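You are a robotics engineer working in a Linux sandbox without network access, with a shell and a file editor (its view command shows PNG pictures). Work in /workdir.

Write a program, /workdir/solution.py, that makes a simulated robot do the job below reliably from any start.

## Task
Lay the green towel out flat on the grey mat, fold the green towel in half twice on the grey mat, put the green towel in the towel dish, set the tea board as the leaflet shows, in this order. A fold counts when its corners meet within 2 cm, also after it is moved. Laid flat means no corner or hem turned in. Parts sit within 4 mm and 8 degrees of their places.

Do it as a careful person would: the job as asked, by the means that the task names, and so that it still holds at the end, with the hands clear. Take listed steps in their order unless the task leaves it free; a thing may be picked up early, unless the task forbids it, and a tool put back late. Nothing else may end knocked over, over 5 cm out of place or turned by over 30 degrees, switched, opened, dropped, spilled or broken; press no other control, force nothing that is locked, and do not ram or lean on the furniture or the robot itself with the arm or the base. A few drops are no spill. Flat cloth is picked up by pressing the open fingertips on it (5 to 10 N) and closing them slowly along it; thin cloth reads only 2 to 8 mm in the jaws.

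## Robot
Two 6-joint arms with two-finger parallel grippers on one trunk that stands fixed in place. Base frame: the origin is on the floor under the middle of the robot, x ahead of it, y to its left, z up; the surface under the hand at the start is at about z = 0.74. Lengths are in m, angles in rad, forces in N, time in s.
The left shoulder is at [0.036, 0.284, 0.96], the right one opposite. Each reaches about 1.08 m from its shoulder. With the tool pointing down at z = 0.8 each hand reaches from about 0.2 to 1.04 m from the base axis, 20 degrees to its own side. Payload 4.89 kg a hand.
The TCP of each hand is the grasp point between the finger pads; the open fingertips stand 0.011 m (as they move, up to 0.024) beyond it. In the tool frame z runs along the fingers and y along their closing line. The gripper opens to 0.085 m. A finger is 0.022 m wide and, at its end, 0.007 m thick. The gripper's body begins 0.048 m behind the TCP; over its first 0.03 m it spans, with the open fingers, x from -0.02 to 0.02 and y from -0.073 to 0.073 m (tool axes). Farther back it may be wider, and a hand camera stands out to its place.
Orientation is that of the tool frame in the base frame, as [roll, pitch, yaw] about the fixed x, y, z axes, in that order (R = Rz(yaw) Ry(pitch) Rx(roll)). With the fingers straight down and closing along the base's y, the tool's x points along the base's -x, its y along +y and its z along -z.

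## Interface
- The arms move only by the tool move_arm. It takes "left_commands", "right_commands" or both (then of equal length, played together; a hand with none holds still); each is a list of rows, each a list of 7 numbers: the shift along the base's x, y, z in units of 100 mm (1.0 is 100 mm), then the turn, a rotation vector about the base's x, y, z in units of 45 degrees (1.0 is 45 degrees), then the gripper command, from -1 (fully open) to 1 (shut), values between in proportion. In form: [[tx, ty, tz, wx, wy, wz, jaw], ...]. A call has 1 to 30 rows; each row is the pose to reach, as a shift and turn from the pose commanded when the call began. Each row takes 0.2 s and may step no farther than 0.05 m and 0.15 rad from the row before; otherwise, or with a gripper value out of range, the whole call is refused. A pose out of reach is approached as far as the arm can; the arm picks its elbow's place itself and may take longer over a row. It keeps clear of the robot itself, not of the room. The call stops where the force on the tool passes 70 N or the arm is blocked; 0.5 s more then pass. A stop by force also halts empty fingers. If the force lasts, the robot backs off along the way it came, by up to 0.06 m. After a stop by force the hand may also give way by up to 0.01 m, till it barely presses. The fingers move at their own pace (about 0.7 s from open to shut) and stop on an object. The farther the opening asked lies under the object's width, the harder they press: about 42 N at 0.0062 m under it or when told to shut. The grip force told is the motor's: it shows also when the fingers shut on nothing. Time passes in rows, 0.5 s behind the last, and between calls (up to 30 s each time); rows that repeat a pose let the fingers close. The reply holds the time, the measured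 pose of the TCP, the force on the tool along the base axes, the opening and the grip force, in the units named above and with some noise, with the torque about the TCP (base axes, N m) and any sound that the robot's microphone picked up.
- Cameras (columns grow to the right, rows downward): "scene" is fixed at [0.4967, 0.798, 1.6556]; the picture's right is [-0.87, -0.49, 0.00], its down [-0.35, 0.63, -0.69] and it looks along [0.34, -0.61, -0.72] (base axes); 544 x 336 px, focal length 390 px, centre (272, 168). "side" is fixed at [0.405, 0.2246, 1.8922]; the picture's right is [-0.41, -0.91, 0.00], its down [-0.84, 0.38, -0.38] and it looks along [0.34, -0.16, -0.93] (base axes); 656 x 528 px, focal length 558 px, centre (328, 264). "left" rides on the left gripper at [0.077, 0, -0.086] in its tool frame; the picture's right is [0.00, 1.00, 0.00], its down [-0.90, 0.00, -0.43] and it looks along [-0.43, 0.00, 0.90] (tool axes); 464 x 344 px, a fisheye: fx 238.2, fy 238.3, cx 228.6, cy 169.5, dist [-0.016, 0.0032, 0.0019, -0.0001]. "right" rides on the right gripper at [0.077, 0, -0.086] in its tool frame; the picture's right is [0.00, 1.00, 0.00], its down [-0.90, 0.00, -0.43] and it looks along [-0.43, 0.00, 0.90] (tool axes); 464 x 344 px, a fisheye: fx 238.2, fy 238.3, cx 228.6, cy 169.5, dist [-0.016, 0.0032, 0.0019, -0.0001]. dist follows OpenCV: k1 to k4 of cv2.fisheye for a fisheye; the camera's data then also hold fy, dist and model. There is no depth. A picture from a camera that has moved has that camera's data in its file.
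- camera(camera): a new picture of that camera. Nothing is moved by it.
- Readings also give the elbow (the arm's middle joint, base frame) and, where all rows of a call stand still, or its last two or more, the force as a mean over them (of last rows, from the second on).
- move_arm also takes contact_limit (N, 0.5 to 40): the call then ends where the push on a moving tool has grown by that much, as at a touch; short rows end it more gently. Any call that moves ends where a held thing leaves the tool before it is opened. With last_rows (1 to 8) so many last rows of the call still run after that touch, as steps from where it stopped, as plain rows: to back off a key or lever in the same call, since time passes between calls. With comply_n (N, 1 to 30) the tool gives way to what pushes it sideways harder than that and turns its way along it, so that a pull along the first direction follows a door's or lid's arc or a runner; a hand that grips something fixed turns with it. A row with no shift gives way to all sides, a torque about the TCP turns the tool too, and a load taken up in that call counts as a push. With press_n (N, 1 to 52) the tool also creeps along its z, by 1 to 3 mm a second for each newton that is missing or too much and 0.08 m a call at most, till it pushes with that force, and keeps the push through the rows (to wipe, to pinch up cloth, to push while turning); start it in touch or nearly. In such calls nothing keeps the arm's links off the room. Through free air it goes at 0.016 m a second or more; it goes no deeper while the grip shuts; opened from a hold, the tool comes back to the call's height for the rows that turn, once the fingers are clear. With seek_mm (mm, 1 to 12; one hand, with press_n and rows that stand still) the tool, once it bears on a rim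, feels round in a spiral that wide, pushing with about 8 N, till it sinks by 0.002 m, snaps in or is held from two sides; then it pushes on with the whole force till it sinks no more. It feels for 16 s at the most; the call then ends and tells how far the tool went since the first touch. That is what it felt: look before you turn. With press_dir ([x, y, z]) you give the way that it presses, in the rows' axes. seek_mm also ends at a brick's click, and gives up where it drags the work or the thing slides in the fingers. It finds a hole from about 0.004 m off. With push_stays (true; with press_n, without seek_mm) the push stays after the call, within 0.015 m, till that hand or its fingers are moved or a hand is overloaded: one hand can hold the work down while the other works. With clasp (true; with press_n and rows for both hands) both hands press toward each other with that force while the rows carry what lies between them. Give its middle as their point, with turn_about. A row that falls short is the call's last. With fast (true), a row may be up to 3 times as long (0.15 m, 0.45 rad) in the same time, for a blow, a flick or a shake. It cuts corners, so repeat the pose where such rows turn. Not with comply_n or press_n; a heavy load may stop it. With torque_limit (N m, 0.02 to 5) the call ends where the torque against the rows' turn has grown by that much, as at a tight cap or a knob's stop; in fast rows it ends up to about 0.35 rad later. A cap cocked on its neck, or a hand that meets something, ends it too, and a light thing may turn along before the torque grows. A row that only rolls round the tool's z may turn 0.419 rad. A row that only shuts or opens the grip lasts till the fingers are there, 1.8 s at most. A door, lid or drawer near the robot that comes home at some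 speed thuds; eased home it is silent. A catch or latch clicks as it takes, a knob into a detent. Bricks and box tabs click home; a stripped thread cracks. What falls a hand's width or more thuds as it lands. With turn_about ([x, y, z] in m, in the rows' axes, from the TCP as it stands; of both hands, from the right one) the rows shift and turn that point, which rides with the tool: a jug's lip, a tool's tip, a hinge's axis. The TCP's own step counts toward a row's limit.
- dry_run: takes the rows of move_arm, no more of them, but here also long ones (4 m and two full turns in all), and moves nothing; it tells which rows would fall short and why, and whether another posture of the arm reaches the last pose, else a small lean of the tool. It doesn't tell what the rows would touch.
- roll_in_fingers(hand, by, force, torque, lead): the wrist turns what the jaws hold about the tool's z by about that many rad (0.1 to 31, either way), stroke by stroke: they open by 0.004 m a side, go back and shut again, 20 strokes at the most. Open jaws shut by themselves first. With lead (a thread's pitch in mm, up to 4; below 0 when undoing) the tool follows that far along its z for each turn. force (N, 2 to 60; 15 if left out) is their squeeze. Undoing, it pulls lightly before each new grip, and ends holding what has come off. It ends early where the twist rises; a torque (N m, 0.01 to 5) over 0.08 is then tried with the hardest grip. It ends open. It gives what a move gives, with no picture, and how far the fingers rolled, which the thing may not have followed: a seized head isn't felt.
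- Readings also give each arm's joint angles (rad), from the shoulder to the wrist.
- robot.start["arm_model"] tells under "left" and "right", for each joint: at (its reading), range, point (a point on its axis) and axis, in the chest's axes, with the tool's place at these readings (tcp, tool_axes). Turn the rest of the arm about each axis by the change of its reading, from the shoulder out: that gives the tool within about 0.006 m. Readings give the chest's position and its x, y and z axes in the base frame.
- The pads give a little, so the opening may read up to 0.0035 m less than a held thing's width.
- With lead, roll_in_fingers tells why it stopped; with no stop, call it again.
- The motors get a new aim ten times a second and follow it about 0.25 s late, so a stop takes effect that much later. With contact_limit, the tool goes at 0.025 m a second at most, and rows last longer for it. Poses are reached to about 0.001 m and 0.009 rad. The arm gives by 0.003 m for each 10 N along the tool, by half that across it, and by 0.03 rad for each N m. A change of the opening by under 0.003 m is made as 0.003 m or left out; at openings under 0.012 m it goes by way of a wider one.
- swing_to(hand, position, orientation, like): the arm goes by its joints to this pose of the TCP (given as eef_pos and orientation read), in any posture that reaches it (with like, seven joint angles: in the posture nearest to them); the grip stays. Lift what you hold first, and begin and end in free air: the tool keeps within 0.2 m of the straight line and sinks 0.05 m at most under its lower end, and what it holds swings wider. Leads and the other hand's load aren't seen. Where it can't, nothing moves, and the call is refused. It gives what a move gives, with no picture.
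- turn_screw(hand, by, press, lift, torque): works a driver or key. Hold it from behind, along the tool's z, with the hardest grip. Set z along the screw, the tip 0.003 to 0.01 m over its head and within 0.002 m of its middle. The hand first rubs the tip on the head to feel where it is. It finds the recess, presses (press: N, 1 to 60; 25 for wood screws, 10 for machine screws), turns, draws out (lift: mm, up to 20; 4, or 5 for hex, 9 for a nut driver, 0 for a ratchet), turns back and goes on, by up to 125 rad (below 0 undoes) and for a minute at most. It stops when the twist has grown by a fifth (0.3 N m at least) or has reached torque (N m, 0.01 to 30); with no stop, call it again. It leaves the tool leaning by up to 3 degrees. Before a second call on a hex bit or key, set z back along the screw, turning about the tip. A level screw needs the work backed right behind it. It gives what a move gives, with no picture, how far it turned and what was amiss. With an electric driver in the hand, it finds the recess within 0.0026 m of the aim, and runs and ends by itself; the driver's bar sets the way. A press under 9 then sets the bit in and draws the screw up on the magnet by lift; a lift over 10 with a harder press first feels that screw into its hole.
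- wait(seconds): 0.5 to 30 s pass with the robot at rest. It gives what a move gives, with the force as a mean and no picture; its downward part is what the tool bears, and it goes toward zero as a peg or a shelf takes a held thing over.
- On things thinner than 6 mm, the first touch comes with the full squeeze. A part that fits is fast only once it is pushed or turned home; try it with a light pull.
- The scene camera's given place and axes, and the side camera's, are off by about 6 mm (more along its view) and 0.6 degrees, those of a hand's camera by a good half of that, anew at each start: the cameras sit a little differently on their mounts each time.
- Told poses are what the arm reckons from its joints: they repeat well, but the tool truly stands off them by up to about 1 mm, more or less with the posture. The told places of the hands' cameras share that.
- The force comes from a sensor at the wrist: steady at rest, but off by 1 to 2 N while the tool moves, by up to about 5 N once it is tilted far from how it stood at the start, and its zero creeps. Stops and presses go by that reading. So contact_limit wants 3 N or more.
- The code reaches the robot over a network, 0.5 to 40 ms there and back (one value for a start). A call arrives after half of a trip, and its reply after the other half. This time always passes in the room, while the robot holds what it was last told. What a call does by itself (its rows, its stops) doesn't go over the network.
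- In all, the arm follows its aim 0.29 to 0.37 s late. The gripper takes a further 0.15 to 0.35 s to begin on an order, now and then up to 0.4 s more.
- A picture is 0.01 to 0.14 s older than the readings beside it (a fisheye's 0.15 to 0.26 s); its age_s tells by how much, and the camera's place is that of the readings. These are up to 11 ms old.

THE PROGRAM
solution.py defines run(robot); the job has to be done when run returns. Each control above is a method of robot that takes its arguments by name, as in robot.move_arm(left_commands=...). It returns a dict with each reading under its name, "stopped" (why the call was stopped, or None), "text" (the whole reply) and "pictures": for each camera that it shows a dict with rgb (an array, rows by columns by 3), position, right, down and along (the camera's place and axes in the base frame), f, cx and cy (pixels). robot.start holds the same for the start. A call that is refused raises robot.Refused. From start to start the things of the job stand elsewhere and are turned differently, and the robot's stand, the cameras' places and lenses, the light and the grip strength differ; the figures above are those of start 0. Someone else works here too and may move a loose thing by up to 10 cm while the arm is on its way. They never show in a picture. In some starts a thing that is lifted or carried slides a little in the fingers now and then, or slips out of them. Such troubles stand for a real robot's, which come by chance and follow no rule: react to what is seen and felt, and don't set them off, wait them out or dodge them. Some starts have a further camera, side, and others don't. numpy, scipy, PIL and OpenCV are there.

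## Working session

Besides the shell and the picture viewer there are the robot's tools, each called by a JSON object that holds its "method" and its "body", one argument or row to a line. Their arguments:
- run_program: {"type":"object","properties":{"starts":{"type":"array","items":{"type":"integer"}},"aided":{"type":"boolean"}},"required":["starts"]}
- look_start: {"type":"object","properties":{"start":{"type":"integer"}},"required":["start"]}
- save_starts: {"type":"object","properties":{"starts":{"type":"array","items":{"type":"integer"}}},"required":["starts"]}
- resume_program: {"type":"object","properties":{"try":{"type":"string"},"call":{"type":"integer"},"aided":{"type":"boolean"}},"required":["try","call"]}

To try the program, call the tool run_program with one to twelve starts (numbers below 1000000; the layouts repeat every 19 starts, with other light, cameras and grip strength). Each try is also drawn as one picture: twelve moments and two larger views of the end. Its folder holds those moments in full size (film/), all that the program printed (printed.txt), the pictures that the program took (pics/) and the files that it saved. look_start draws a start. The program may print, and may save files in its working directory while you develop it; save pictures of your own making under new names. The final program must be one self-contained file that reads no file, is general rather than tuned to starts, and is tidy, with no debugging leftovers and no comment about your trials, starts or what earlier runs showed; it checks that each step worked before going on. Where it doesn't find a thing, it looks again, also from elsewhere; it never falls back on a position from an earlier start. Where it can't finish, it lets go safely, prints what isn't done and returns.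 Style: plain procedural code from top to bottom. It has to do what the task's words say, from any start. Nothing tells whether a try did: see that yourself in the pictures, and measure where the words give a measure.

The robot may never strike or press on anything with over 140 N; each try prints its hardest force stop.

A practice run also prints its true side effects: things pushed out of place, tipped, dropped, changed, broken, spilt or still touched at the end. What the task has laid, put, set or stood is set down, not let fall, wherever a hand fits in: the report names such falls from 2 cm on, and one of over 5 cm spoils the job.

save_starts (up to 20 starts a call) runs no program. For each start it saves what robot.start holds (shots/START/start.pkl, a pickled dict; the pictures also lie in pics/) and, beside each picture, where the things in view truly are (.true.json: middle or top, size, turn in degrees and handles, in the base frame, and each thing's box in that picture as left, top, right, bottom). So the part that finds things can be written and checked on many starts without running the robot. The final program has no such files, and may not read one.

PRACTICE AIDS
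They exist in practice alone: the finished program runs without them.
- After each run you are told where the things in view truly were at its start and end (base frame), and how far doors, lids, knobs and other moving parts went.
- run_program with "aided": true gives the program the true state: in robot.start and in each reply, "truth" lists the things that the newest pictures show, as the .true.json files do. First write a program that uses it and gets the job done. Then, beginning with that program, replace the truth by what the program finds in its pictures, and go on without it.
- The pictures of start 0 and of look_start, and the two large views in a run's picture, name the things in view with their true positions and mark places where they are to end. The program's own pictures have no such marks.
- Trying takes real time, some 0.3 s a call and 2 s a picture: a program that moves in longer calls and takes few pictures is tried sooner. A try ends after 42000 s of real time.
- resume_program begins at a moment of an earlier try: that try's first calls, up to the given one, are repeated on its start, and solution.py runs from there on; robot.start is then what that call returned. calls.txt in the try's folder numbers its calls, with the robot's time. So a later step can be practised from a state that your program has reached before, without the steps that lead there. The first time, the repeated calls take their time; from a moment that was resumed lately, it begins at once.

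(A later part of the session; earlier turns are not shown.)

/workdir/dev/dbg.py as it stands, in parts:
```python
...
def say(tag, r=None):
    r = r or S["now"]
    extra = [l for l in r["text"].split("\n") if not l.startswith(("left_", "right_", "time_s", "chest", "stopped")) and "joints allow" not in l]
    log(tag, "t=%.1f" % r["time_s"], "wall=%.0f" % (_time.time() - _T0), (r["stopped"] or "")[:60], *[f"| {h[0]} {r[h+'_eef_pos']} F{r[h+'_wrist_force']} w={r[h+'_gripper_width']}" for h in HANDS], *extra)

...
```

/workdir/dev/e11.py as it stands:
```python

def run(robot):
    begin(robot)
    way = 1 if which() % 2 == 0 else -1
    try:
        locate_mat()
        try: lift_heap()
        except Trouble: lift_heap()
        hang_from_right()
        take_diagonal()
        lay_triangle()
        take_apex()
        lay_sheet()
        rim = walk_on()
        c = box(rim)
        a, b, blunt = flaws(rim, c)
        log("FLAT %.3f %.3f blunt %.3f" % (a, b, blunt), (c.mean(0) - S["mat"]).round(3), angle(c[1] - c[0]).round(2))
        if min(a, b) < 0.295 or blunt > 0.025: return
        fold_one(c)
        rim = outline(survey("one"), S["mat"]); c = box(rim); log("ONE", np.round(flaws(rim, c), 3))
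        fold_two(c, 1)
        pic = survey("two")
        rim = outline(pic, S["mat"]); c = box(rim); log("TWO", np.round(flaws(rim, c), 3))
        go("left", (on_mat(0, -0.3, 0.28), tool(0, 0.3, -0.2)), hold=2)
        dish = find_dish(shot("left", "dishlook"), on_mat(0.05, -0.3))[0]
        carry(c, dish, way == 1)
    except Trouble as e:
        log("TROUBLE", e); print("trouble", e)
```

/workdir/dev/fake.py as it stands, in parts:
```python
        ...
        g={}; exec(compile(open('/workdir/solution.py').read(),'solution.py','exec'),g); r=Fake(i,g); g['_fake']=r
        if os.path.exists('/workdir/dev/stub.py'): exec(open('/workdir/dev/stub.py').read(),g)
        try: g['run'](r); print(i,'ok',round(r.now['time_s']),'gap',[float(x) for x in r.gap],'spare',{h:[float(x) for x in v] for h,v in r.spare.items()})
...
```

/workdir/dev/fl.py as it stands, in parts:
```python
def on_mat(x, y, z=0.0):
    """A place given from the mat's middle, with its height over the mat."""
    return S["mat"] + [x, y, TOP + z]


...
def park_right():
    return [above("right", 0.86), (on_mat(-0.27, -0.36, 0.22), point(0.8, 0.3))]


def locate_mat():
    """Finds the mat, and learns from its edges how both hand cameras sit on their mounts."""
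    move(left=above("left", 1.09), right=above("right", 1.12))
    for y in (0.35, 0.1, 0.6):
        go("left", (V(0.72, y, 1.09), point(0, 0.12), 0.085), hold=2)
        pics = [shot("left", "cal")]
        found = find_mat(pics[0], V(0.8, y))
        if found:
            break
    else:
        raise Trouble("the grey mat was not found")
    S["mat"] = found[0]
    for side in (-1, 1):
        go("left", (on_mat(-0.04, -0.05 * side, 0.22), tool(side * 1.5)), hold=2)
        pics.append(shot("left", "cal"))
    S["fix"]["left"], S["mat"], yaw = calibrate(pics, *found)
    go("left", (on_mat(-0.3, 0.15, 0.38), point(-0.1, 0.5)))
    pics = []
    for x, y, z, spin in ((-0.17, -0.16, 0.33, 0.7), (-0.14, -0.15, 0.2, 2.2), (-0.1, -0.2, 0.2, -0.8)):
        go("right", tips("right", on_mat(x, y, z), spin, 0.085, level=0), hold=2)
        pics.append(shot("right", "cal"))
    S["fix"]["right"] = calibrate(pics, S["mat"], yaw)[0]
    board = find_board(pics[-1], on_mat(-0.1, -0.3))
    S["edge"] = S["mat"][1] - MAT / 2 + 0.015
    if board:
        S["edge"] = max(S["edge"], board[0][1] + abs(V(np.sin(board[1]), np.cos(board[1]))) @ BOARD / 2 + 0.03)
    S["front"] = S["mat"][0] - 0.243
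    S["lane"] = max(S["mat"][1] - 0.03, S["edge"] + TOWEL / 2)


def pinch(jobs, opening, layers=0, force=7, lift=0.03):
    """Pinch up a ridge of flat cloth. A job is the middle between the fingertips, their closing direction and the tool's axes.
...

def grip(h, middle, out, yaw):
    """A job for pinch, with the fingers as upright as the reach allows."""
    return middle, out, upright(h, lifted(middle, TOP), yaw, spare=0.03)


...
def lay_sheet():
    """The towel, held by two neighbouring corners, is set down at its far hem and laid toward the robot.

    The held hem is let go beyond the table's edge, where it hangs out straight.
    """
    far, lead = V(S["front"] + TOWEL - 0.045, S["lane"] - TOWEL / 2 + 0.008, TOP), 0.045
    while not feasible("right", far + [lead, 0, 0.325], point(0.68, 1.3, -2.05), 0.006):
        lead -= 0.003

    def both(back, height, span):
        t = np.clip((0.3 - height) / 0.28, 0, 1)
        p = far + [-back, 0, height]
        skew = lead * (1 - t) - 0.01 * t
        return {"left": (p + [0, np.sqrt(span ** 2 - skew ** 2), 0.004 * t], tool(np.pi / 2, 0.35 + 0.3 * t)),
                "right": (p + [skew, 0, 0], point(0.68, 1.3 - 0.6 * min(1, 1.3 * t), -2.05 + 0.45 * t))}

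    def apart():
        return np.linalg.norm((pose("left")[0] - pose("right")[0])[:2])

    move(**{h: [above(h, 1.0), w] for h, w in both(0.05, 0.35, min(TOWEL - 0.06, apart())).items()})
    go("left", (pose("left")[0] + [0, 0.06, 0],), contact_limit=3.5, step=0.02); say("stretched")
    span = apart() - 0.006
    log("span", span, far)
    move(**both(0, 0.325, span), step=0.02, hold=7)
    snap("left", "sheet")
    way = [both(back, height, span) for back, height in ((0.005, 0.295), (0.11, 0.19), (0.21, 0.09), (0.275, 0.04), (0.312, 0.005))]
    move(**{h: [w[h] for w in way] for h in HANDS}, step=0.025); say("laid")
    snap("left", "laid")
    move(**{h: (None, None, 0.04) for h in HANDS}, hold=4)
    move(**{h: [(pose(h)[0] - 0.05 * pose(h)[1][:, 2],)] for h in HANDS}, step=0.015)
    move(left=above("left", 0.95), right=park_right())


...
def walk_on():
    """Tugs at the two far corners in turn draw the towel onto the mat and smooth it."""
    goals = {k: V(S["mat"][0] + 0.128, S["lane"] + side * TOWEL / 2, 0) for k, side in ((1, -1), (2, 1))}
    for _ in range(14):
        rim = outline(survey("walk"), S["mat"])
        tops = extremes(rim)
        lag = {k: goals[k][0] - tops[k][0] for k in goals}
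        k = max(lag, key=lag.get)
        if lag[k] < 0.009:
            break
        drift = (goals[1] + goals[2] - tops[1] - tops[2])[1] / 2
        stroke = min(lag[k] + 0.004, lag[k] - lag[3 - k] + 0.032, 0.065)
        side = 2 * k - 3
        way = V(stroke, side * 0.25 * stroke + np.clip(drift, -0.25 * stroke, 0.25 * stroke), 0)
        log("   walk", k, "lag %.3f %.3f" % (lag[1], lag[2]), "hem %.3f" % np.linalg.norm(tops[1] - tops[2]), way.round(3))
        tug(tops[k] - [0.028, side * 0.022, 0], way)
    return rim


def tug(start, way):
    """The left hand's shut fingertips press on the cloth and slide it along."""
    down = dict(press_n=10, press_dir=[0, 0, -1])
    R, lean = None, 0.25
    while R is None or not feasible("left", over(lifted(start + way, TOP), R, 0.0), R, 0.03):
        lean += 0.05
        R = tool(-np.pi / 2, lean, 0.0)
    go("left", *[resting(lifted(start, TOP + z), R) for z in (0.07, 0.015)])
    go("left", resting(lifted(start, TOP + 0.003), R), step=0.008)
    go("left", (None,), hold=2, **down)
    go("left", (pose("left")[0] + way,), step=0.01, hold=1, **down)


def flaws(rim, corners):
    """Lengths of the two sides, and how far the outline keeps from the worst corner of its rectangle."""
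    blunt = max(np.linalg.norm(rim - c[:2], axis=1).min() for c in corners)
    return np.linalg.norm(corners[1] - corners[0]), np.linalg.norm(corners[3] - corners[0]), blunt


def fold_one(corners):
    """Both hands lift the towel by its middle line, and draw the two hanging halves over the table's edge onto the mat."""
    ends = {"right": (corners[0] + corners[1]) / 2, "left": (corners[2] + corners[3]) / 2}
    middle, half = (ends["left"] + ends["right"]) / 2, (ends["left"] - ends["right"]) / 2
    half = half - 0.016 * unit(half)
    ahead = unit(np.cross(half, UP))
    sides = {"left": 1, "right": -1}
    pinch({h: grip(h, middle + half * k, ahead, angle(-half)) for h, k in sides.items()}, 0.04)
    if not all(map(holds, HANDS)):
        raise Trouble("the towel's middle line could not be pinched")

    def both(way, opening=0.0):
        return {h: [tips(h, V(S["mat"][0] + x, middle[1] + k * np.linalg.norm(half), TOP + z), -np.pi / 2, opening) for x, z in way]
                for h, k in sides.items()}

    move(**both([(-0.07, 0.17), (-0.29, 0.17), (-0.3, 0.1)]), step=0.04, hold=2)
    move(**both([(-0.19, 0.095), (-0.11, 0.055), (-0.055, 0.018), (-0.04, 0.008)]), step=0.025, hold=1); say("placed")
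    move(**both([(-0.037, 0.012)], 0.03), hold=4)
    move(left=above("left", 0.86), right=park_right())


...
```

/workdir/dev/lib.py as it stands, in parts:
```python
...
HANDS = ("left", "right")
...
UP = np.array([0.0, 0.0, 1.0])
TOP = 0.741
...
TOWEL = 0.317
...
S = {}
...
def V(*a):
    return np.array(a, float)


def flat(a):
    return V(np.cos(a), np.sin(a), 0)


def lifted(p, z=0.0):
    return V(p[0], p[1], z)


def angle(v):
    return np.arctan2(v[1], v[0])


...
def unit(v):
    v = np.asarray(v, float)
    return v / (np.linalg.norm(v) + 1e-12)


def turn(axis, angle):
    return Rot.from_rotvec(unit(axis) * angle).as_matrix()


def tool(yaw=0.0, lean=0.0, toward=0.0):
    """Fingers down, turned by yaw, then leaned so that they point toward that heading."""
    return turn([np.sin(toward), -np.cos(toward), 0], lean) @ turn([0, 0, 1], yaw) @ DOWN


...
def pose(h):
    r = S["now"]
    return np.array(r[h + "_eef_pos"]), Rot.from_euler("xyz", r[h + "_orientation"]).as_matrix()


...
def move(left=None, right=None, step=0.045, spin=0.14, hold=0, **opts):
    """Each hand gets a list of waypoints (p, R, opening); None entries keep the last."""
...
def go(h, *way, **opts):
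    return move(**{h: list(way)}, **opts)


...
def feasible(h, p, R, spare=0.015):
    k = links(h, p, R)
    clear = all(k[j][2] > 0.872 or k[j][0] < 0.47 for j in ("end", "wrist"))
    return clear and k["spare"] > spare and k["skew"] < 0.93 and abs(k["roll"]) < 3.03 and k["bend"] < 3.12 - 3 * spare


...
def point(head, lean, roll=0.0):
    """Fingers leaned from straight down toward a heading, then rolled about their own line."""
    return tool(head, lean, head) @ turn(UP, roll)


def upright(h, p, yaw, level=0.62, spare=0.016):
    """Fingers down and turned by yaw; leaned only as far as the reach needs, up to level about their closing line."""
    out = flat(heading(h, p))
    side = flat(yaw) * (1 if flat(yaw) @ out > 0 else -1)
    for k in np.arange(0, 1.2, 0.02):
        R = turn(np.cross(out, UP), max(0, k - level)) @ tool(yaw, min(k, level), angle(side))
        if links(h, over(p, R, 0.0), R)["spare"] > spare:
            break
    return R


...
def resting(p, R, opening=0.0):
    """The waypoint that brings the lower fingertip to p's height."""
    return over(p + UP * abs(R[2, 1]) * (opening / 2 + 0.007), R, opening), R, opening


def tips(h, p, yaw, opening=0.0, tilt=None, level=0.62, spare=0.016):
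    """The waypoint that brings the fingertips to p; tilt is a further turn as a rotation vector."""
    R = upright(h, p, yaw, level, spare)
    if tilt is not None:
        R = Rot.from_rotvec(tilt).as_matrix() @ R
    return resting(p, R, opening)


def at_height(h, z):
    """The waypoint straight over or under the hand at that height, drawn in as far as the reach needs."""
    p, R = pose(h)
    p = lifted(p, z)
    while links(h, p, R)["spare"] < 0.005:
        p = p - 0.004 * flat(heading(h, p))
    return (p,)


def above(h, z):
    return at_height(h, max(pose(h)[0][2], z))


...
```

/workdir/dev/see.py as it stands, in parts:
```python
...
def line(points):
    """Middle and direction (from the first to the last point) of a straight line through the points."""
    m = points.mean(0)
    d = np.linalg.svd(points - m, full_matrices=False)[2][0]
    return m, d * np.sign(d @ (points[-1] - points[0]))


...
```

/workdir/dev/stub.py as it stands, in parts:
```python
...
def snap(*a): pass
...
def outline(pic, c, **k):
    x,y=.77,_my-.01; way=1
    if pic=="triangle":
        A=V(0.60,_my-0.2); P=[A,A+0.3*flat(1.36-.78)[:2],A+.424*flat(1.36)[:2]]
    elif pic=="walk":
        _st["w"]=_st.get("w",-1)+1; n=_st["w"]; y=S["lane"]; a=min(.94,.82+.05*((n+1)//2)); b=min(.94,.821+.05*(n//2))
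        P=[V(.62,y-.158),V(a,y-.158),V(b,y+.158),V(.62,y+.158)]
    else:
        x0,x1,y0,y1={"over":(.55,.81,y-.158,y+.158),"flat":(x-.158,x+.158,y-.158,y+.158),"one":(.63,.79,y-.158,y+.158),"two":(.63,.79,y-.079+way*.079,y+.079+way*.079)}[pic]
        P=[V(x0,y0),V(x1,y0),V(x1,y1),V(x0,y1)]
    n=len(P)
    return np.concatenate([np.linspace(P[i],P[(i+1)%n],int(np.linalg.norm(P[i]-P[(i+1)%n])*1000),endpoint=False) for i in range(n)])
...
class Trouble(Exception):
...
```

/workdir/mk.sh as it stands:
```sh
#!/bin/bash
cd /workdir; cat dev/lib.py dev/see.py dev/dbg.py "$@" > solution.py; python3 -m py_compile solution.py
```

```bash
cd /workdir; cp dev/fl.py dev/old/fl_037.py; python3 - <<'E'
s=open('dev/lib.py').read()
s=s.replace('def upright(h, p, yaw, level=0.62, spare=0.016):','def upright(h, p, yaw, level=0.62, spare=0.016, least=0.0):').replace('for k in np.arange(0, 1.2, 0.02):\n        R = turn(np.cross(out','for k in np.arange(least, 1.2, 0.02):\n        R = turn(np.cross(out')
a=s.index('def tips('); b=s.index('def at_height')
s=s[:a]+'''def tips(h, p, yaw, opening=0.0, **leaning):
    """The waypoint that brings the fingertips to p, as upright as the reach allows."""
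    return resting(p, upright(h, p, yaw, **leaning), opening)


'''+s[b:]
open('dev/lib.py','w').write(s)
s=open('dev/fl.py').read()
s=s.replace('''    far, lead = V(S["front"] + TOWEL - 0.045, S["lane"] - TOWEL / 2 + 0.008, TOP), 0.045
    while not feasible("right", far + [lead, 0, 0.325], point(0.68, 1.3, -2.05), 0.006):
        lead -= 0.003
''','''    far = V(S["front"] + TOWEL - 0.04, S["lane"] - TOWEL / 2 + 0.03, TOP)
''').replace('''        skew = lead * (1 - t) - 0.01 * t
        return {"left": (p + [0, np.sqrt(span ** 2 - skew ** 2), 0.004 * t], tool(np.pi / 2, 0.35 + 0.3 * t)),
                "right": (p + [skew, 0, 0], point(''','''        return {"left": (p + [0, span, 0.004 * t], tool(np.pi / 2, 0.35 + 0.3 * t)),
                "right": (p + [0.01 * t, 0, 0], point(''').replace('(0.275, 0.04), (0.312, 0.005))','(0.275, 0.04), (0.318, 0.005))')
s=s.replace('tug(tops[k] - [0.028, side * 0.022, 0], way)','tug(tops[k] - [0.03, side * 0.043, 0], way)')
a=s.index('def tug('); b=s.index('def flaws')
s=s[:a]+'''def tug(start, way):
    """The left hand's parted fingertips press on the cloth and slide it along."""
    down = dict(press_n=11, press_dir=[0, 0, -1])
    R = upright("left", lifted(start + way, TOP), 0.0, spare=0.02)
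    go("left", *[resting(lifted(start, TOP + z), R, 0.04) for z in (0.07, 0.015)], hold=1)
    go("left", resting(lifted(start, TOP + 0.003), R, 0.04), step=0.008)
    go("left", (None,), hold=2, **down)
    go("left", (pose("left")[0] + way,), step=0.01, hold=1, **down)


'''+s[b:]
s=s.replace('''def grip(h, middle, out, yaw):''','''def grip(h, middle, out, yaw, least=0.0):''').replace('yaw, spare=0.03)\n','yaw, spare=0.03, least=least)\n')
a=s.index('def fold_one')
s=s[:a]+'''def draw_over_edge(ends, yaws, least=0.0):
    """The hands hold the ends of a crease. They draw the hanging halves over the table's edge onto the mat, and let go."""
    def both(way, opening=0.0):
        return {h: [tips(h, V(S["mat"][0] + x, ends[h], TOP + z), yaws[h], opening, least=least * (h == "right")) for x, z in way] for h in HANDS}

    move(**both([(-0.13, 0.175), (-0.29, 0.17), (-0.3, 0.1)]), step=0.04, hold=2); say("hung")
    snap("left", "hung")
    move(**both([(-0.19, 0.095), (-0.11, 0.055), (-0.058, 0.018), (-0.043, 0.008)]), step=0.025, hold=1); say("placed")
    move(**both([(-0.04, 0.012)], 0.03), hold=4)
    move(left=above("left", 0.86), right=above("right", 0.86))
    go("right", *park_right())


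def fold_one(corners):
    """Both hands lift the towel by its middle line. The lower half is left a little longer, so that its hem can be pinched."""
    ends = {"right": (corners[0] + corners[1]) / 2, "left": (corners[2] + corners[3]) / 2}
    across = unit(ends["left"] - ends["right"])
    ahead = np.cross(across, UP)
    ends = {h: ends[h] - 0.0045 * ahead + 0.016 * k * across for h, k in zip(HANDS, (-1, 1))}
    pinch({h: grip(h, ends[h], ahead, angle(-across)) for h in HANDS}, 0.04)
    if not all(map(holds, HANDS)):
        raise Trouble("the towel's middle line could not be pinched")
    half = np.linalg.norm(ends["left"] - ends["right"]) / 2
    middle = (ends["left"] + ends["right"])[1] / 2
    draw_over_edge({"left": middle + half, "right": middle - half}, dict.fromkeys(HANDS, -np.pi / 2))


def fold_two(corners):
    """The hands pinch the middle of the lower hem and of the crease, turn the hanging towel by a quarter and draw it on."""
    hem, crease = (corners[0] + corners[3]) / 2, (corners[1] + corners[2]) / 2
    across = unit(corners[3] + corners[2] - corners[1] - corners[0])
    ahead = np.cross(across, UP)
    ends = {"right": hem + 0.0037 * ahead, "left": crease - 0.009 * ahead}
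    least = {"right": 0.45, "left": 0.0}
    pinch({h: grip(h, ends[h], across, angle(ahead), least[h]) for h in HANDS}, 0.04)
    snap("left", "lifted"); snap("right", "lifted")
    if not all(map(holds, HANDS)):
        raise Trouble("the folded towel's middle line could not be pinched")
    half, middle = np.linalg.norm(ends["left"] - ends["right"]) / 2, (ends["left"] + ends["right"]) / 2
    goal = V(S["mat"][0] - 0.13, S["edge"] + 0.015 + half, 0)
    move(**{h: [tips(h, middle + (goal - middle) * t + k * half * flat(yaw) + (TOP + 0.175) * UP, yaw, least=least[h])
                for t in (0, 0.25, 0.5, 0.75, 1) for yaw in [angle(ahead) * (1 - t) + np.pi / 2 * t]]
            for h, k in zip(HANDS, (1, -1))}, step=0.03, spin=0.1)
    draw_over_edge({"left": goal[1] + half, "right": goal[1] - half}, dict.fromkeys(HANDS, np.pi / 2), least["right"])


def carry(corners, dish):
    """Both hands take the folded towel by its last crease and draw it over the dish's near rim into the dish."""
    depth = 0.032
    across = unit(corners[2] - corners[1])
    ahead = np.cross(across, UP)
    half = np.linalg.norm(corners[2] - corners[1]) / 2 - 0.02
    middle = (corners[1] + corners[2]) / 2 - (depth / 2 - 0.004) * ahead
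    sides = {"left": 1, "right": -1}
    pinch({h: grip(h, middle + k * half * across, ahead, angle(-k * across)) for h, k in sides.items()}, depth + 0.008, 4)
    if not all(map(holds, HANDS)):
        raise Trouble("the folded towel could not be pinched")

    def both(way, opening=0.0):
        return {h: [tips(h, lifted(p, TOP + z) + [0, k * half, 0], -k * np.pi / 2, opening, level=0.3) for p, z in way] for h, k in sides.items()}

    def at(*way):
        return [(dish + [x, 0, 0], z) for x, z in way]

    move(**both([(middle - 0.05 * ahead, 0.09), (middle - 0.07 * ahead, 0.175)] + at((-0.115, 0.175), (-0.115, 0.143))), step=0.025, hold=2)
    snap("left", "carried")
    move(**both(at((-0.085, 0.138), (-0.03, 0.09), (0.025, 0.04), (0.047, 0.02), (0.052, 0.013))), step=0.018, hold=1)
    snap("left", "dish_placed")
    move(**both(at((0.056, 0.018)), 0.03), hold=4)
    move(left=above("left", 0.86), right=above("right", 0.86))
    go("right", *park_right())
    go("left", (lifted(dish, 0.94) + [-0.03, 0.04, 0], tool(0, 0.35, -0.3), 0.085), hold=2)
    snap("left", "dish")
'''
s=s.replace('tips("right", on_mat(x, y, z), spin, 0.085, level=0)','tips("right", on_mat(x, y, z), spin, 0.085, level=0)')
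open('dev/fl.py','w').write(s)
e=open('dev/e11.py').read()
e=e.replace("fold_two(c, 1)","fold_two(c)").replace("carry(c, dish, way == 1)","carry(c, dish)")
open('dev/e11.py','w').write(e)
s=open('dev/stub.py').read()
s=s.replace('''"one":(.63,.79,y-.158,y+.158),"two":(.63,.79,y-.079+way*.079,y+.079+way*.079)''','''"one":(.622,.785,S["lane"]-.158,S["lane"]+.158),"two":(.622,.785,S["edge"]+.01,S["edge"]+.172)''')
open('dev/stub.py','w').write(s)
E
./mk.sh dev/fl.py dev/e11.py; python3 dev/fake.py 0 1 6 7 9 16
```

```text
0 ok 327 gap [0.022, 149.0, 3.0, 3.0] spare {'left': [0.013, 152.0], 'right': [0.003, 147.0]}
1 ok 329 gap [0.022, 149.0, 3.0, 3.0] spare {'left': [0.013, 152.0], 'right': [0.008, 9.0]}
6 ok 328 gap [0.01, 41.0, 4.0, 2.0] spare {'left': [0.011, 102.0], 'right': [0.008, 147.0]}
("a place is out of the right arm's reach",) ['pinch({h: grip(h, ends[h], across, angle(ahead), least[h]) f', 'move(**{h: [aim(h, opening, 0.08), aim(h, opening, 0.025)] f']
INFEASIBLE right [0.613 0.43  0.813] {'end': [0.494, 0.24, 0.847], 'wrist': [0.413, 0.361, 0.929], 'spare': 0.019, 'bend': 1.334, 'roll': -0.838, 'skew': 0.535}
trouble a place is out of the right arm's reach
7 ok 261 gap [0.053, 41.0, 4.0, 2.0] spare {'left': [0.051, 107.0], 'right': [0.002, 10.0]}
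9 ok 327 gap [0.022, 149.0, 3.0, 3.0] spare {'left': [0.008, 152.0], 'right': [0.006, 9.0]}
16 ok 329 gap [0.021, 41.0, 4.0, 2.0] spare {'left': [0.013, 152.0], 'right': [0.002, 147.0]}
```

```bash
cd /workdir && cat mk.sh lg.sh && cat dev/lib.py
```

```text
#!/bin/bash
cd /workdir; cat dev/lib.py dev/see.py dev/dbg.py "$@" > solution.py; python3 -m py_compile solution.py
#!/bin/bash
# lg.sh run "starts" pattern : compact log lines
for s in $2; do echo "== $s"; grep -E "$3" /workdir/runs/$1_start$s/log.txt | sed -E 's/F\[[^]]*\]//g; s/ wall=[0-9]+//; s/([0-9]\.[0-9]{3})[0-9]+(,|\])/\1\2/g; s/  +/ /g; s/0\./\./g' | cut -c1-${4:-170}; done
import re

import numpy as np
import cv2
from scipy import ndimage, optimize
from scipy.spatial.transform import Rotation as Rot

HANDS = ("left", "right")
DOWN = np.diag([-1.0, 1.0, -1.0])
UP = np.array([0.0, 0.0, 1.0])
TOP = 0.741
MAT = 0.42
DISH = 0.205
TOWEL = 0.317
BOARD = (0.176, 0.138)
S = {}


class Trouble(Exception):
    """A step did not go as it should."""


def V(*a):
    return np.array(a, float)


def flat(a):
    return V(np.cos(a), np.sin(a), 0)


def lifted(p, z=0.0):
    return V(p[0], p[1], z)


def angle(v):
    return np.arctan2(v[1], v[0])


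def wrap(a):
    return (a + np.pi) % (2 * np.pi) - np.pi


def unit(v):
    v = np.asarray(v, float)
    return v / (np.linalg.norm(v) + 1e-12)


def turn(axis, angle):
    return Rot.from_rotvec(unit(axis) * angle).as_matrix()


def tool(yaw=0.0, lean=0.0, toward=0.0):
    """Fingers down, turned by yaw, then leaned so that they point toward that heading."""
    return turn([np.sin(toward), -np.cos(toward), 0], lean) @ turn([0, 0, 1], yaw) @ DOWN


def begin(robot):
    S.update(robot=robot, now=robot.start, jaw={}, fix={h: np.zeros(6) for h in HANDS})
    for h in HANDS:
        w = robot.start[h + "_gripper_width"]
        S["jaw"][h] = 0.0 if w < 0.015 else w


def pose(h):
    r = S["now"]
    return np.array(r[h + "_eef_pos"]), Rot.from_euler("xyz", r[h + "_orientation"]).as_matrix()


def note(r):
    S["now"] = r
    return r


def rows_for(h, path):
    p0, R0 = pose(h)
    return [[*((p - p0) / 0.1), *(Rot.from_matrix(R @ R0.T).as_rotvec() / (np.pi / 4)),
             float(np.clip(1 - 2 * w / 0.085, -1, 1))] for p, R, w in path]


def between(h, a, b, t, twist=0.0):
    rv = Rot.from_matrix(b[1] @ a[1].T).as_rotvec()
    return (a[0] + (b[0] - a[0]) * t, Rot.from_rotvec(rv * t).as_matrix() @ a[1] @ turn([0, 0, 1], twist * t),
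            a[2] + (b[2] - a[2]) * t)


def unwinding(h, a, b):
    """The whole turn about the tool's z, if any, that keeps the last joint off its stop between two poses."""
    rolls = [links(h, *between(h, a, b, t)[:2])["roll"] for t in np.linspace(0, 1, 9)]
    return np.unwrap(rolls)[-1] - rolls[-1]


def move(left=None, right=None, step=0.045, spin=0.14, hold=0, **opts):
    """Each hand gets a list of waypoints (p, R, opening); None entries keep the last."""
    goals = {h: g for h, g in (("left", left), ("right", right)) if g is not None}
    goals = {h: (g if isinstance(g, list) else [g]) for h, g in goals.items()}
    last = {h: (*pose(h), S["jaw"][h]) for h in goals}
    paths = {h: [] for h in goals}
    for k in range(max(map(len, goals.values()))):
        nxt, twist, n = {}, {}, 1
        for h, g in goals.items():
            w = tuple(g[min(k, len(g) - 1)]) + (None,) * 3
            nxt[h] = tuple(last[h][i] if w[i] is None else w[i] for i in range(3))
            twist[h] = unwinding(h, last[h], nxt[h])
            turned = between(h, last[h], nxt[h], 0.01, twist[h])[1] @ last[h][1].T
            n = max(n, np.linalg.norm(nxt[h][0] - last[h][0]) / step, 100 * Rot.from_matrix(turned).magnitude() / spin)
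        n = int(np.ceil(n))
        for h in goals:
            paths[h] += [between(h, last[h], nxt[h], t, twist[h]) for t in np.arange(1, n + 1) / n]
        last = nxt
    for h in goals:
        paths[h] += [paths[h][-1]] * hold
    for h in goals:
        for p, R, _ in paths[h]:
            if not feasible(h, p, R, -0.003):
                log("INFEASIBLE", h, p.round(3), {k: np.round(v, 3).tolist() for k, v in links(h, p, R).items() if k not in ("elbow", "across")})
                raise Trouble("a place is out of the " + h + " arm's reach")
    done = 0
    while done < len(paths[h]):
        rows = {h: paths[h][done:done + 30] for h in goals}
        r = note(S["robot"].move_arm(**{h + "_commands": rows_for(h, rows[h]) for h in goals}, **opts))
        why = r["stopped"] or ""
        row = re.search(r"row (\d+)", why)
        count = int(row[1]) if row else len(rows[h])
        done += count
        S["jaw"].update({h: rows[h][count - 1][2] for h in goals})
        if "left the tool" in why and all(map(holds, goals)):
            say("flicker")
            continue
        if why and "contact_limit" in opts and "left the tool" not in why:
            break
        if why or "out of reach" in r["text"]:
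            say("STOPPED")
            raise Trouble(why or "an arm fell short")
    return r


def go(h, *way, **opts):
    return move(**{h: list(way)}, **opts)


def shot(h, name=""):
    return corrected(S["robot"].camera(camera=h)["pictures"][h], S["fix"][h])


def axes(pic):
    return np.array([pic["right"], pic["down"], pic["along"]], float)


def project(pic, P):
    q = (np.asarray(P, float) - pic["position"]) @ axes(pic).T
    if "dist" not in pic:
        return q[..., :2] / np.maximum(q[..., 2:], 1e-6) * pic["f"] + [pic["cx"], pic["cy"]]
    r = np.hypot(q[..., 0], q[..., 1]) + 1e-12
    t = np.arctan2(r, q[..., 2])
    d = t * (1 + sum(k * t ** (2 * i + 2) for i, k in enumerate(pic["dist"]))) / r
    return q[..., :2] * d[..., None] * [pic["f"], pic["fy"]] + [pic["cx"], pic["cy"]]


def rays(pic, uv):
    m = (np.asarray(uv, float) - [pic["cx"], pic["cy"]]) / [pic["f"], pic.get("fy", pic["f"])]
    if "dist" not in pic:
        q = np.concatenate([m, np.ones_like(m[..., :1])], -1)
    else:
        d = np.linalg.norm(m, axis=-1, keepdims=True) + 1e-12
        t = d
        for _ in range(5):
            t = d / (1 + sum(k * t ** (2 * i + 2) for i, k in enumerate(pic["dist"])))
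        q = np.concatenate([m / d * np.sin(t), np.cos(t)], -1)
    q = q @ axes(pic)
    return q / np.linalg.norm(q, axis=-1, keepdims=True)


def on_plane(pic, uv, z):
    d = rays(pic, uv)
    return pic["position"] + d * ((z - pic["position"][2]) / d[..., 2:])


def links(h, p, R):
    """Elbow, forearm end and wrist centre for a tool pose, the reach to spare and the last joint's turn."""
    model = S["robot"].start["arm_model"][h]
    base = np.array(model["point"][0]) + S["robot"].start["chest position"]
    side = 1.0 if h == "right" else -1.0
    wrist = p - 0.242 * R[:, 2]
    d = wrist - base
    a = np.arctan2(d[1], d[0]) - side * np.arcsin(min(1.0, 0.134 / np.hypot(d[0], d[1])))
    out, across = np.array([np.cos(a), np.sin(a), 0]), np.array([-np.sin(a), np.cos(a), 0])
    u = unit(np.cross(R[:, 2], across))
    end = wrist - 0.1 * u - side * 0.134 * across
    r, z = (end - base) @ out, (end - base)[2]
    far = np.hypot(r, z)
    rise = np.arctan2(z, r) + np.arccos(np.clip((far ** 2 + 0.425 ** 2 - 0.392 ** 2) / (0.85 * far), -1, 1))
    elbow = base + 0.425 * (np.cos(rise) * out + [0, 0, np.sin(rise)])
    bend = np.arctan2(u[2], u @ out) - np.arctan2((end - elbow)[2], (end - elbow) @ out)
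    return dict(elbow=elbow, end=end, wrist=wrist, across=side * across, spare=0.817 - far, bend=bend,
                roll=np.arctan2(-R[:, 1] @ u, -R[:, 0] @ u), skew=abs(R[:, 2] @ across))


def feasible(h, p, R, spare=0.015):
    k = links(h, p, R)
    clear = all(k[j][2] > 0.872 or k[j][0] < 0.47 for j in ("end", "wrist"))
    return clear and k["spare"] > spare and k["skew"] < 0.93 and abs(k["roll"]) < 3.03 and k["bend"] < 3.12 - 3 * spare


def width(h):
    return S["now"][h + "_gripper_width"]


def heading(h, p):
    """The direction in which the arm stretches to reach p."""
    base = np.array(S["robot"].start["arm_model"][h]["point"][0]) + S["robot"].start["chest position"]
    d = (p - base)[:2]
    return angle(d) + (1 if h == "left" else -1) * np.arcsin(0.134 / np.linalg.norm(d))


def point(head, lean, roll=0.0):
    """Fingers leaned from straight down toward a heading, then rolled about their own line."""
    return tool(head, lean, head) @ turn(UP, roll)


def upright(h, p, yaw, level=0.62, spare=0.016, least=0.0):
    """Fingers down and turned by yaw; leaned only as far as the reach needs, up to level about their closing line."""
    out = flat(heading(h, p))
    side = flat(yaw) * (1 if flat(yaw) @ out > 0 else -1)
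    for k in np.arange(least, 1.2, 0.02):
        R = turn(np.cross(out, UP), max(0, k - level)) @ tool(yaw, min(k, level), angle(side))
        if links(h, over(p, R, 0.0), R)["spare"] > spare:
            break
    return R


def tip_length(opening):
    """How far the fingertips stand beyond the TCP."""
    return 0.024 - 0.05715 * (1 - np.sqrt(1 - ((opening / 2 - 0.0054) / 0.05715) ** 2))


def fingertips(h):
    p, R = pose(h)
    return p + R[:, 2] * tip_length(min(width(h), 0.085))


def over(p, R, opening):
    """The TCP's place at which the lowest point between the fingertips is at p."""
    return p - R[:, 2] * tip_length(opening) - R[:, 0] * 0.011 * np.clip(-R[2, 0] * 10, -1, 1)


def resting(p, R, opening=0.0):
    """The waypoint that brings the lower fingertip to p's height."""
    return over(p + UP * abs(R[2, 1]) * (opening / 2 + 0.007), R, opening), R, opening


def tips(h, p, yaw, opening=0.0, **leaning):
    """The waypoint that brings the fingertips to p, as upright as the reach allows."""
    return resting(p, upright(h, p, yaw, **leaning), opening)


def at_height(h, z):
    """The waypoint straight over or under the hand at that height, drawn in as far as the reach needs."""
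    p, R = pose(h)
    p = lifted(p, z)
    while links(h, p, R)["spare"] < 0.005:
        p = p - 0.004 * flat(heading(h, p))
    return (p,)


def above(h, z):
    return at_height(h, max(pose(h)[0][2], z))


def wrench(h):
    """The force on the tool, and the torque about the middle between the fingertips."""
    force, torque = (V(*S["now"][h + key]) for key in ("_wrist_force", "_torque"))
    return force, torque - np.cross(fingertips(h) - pose(h)[0], force)
```

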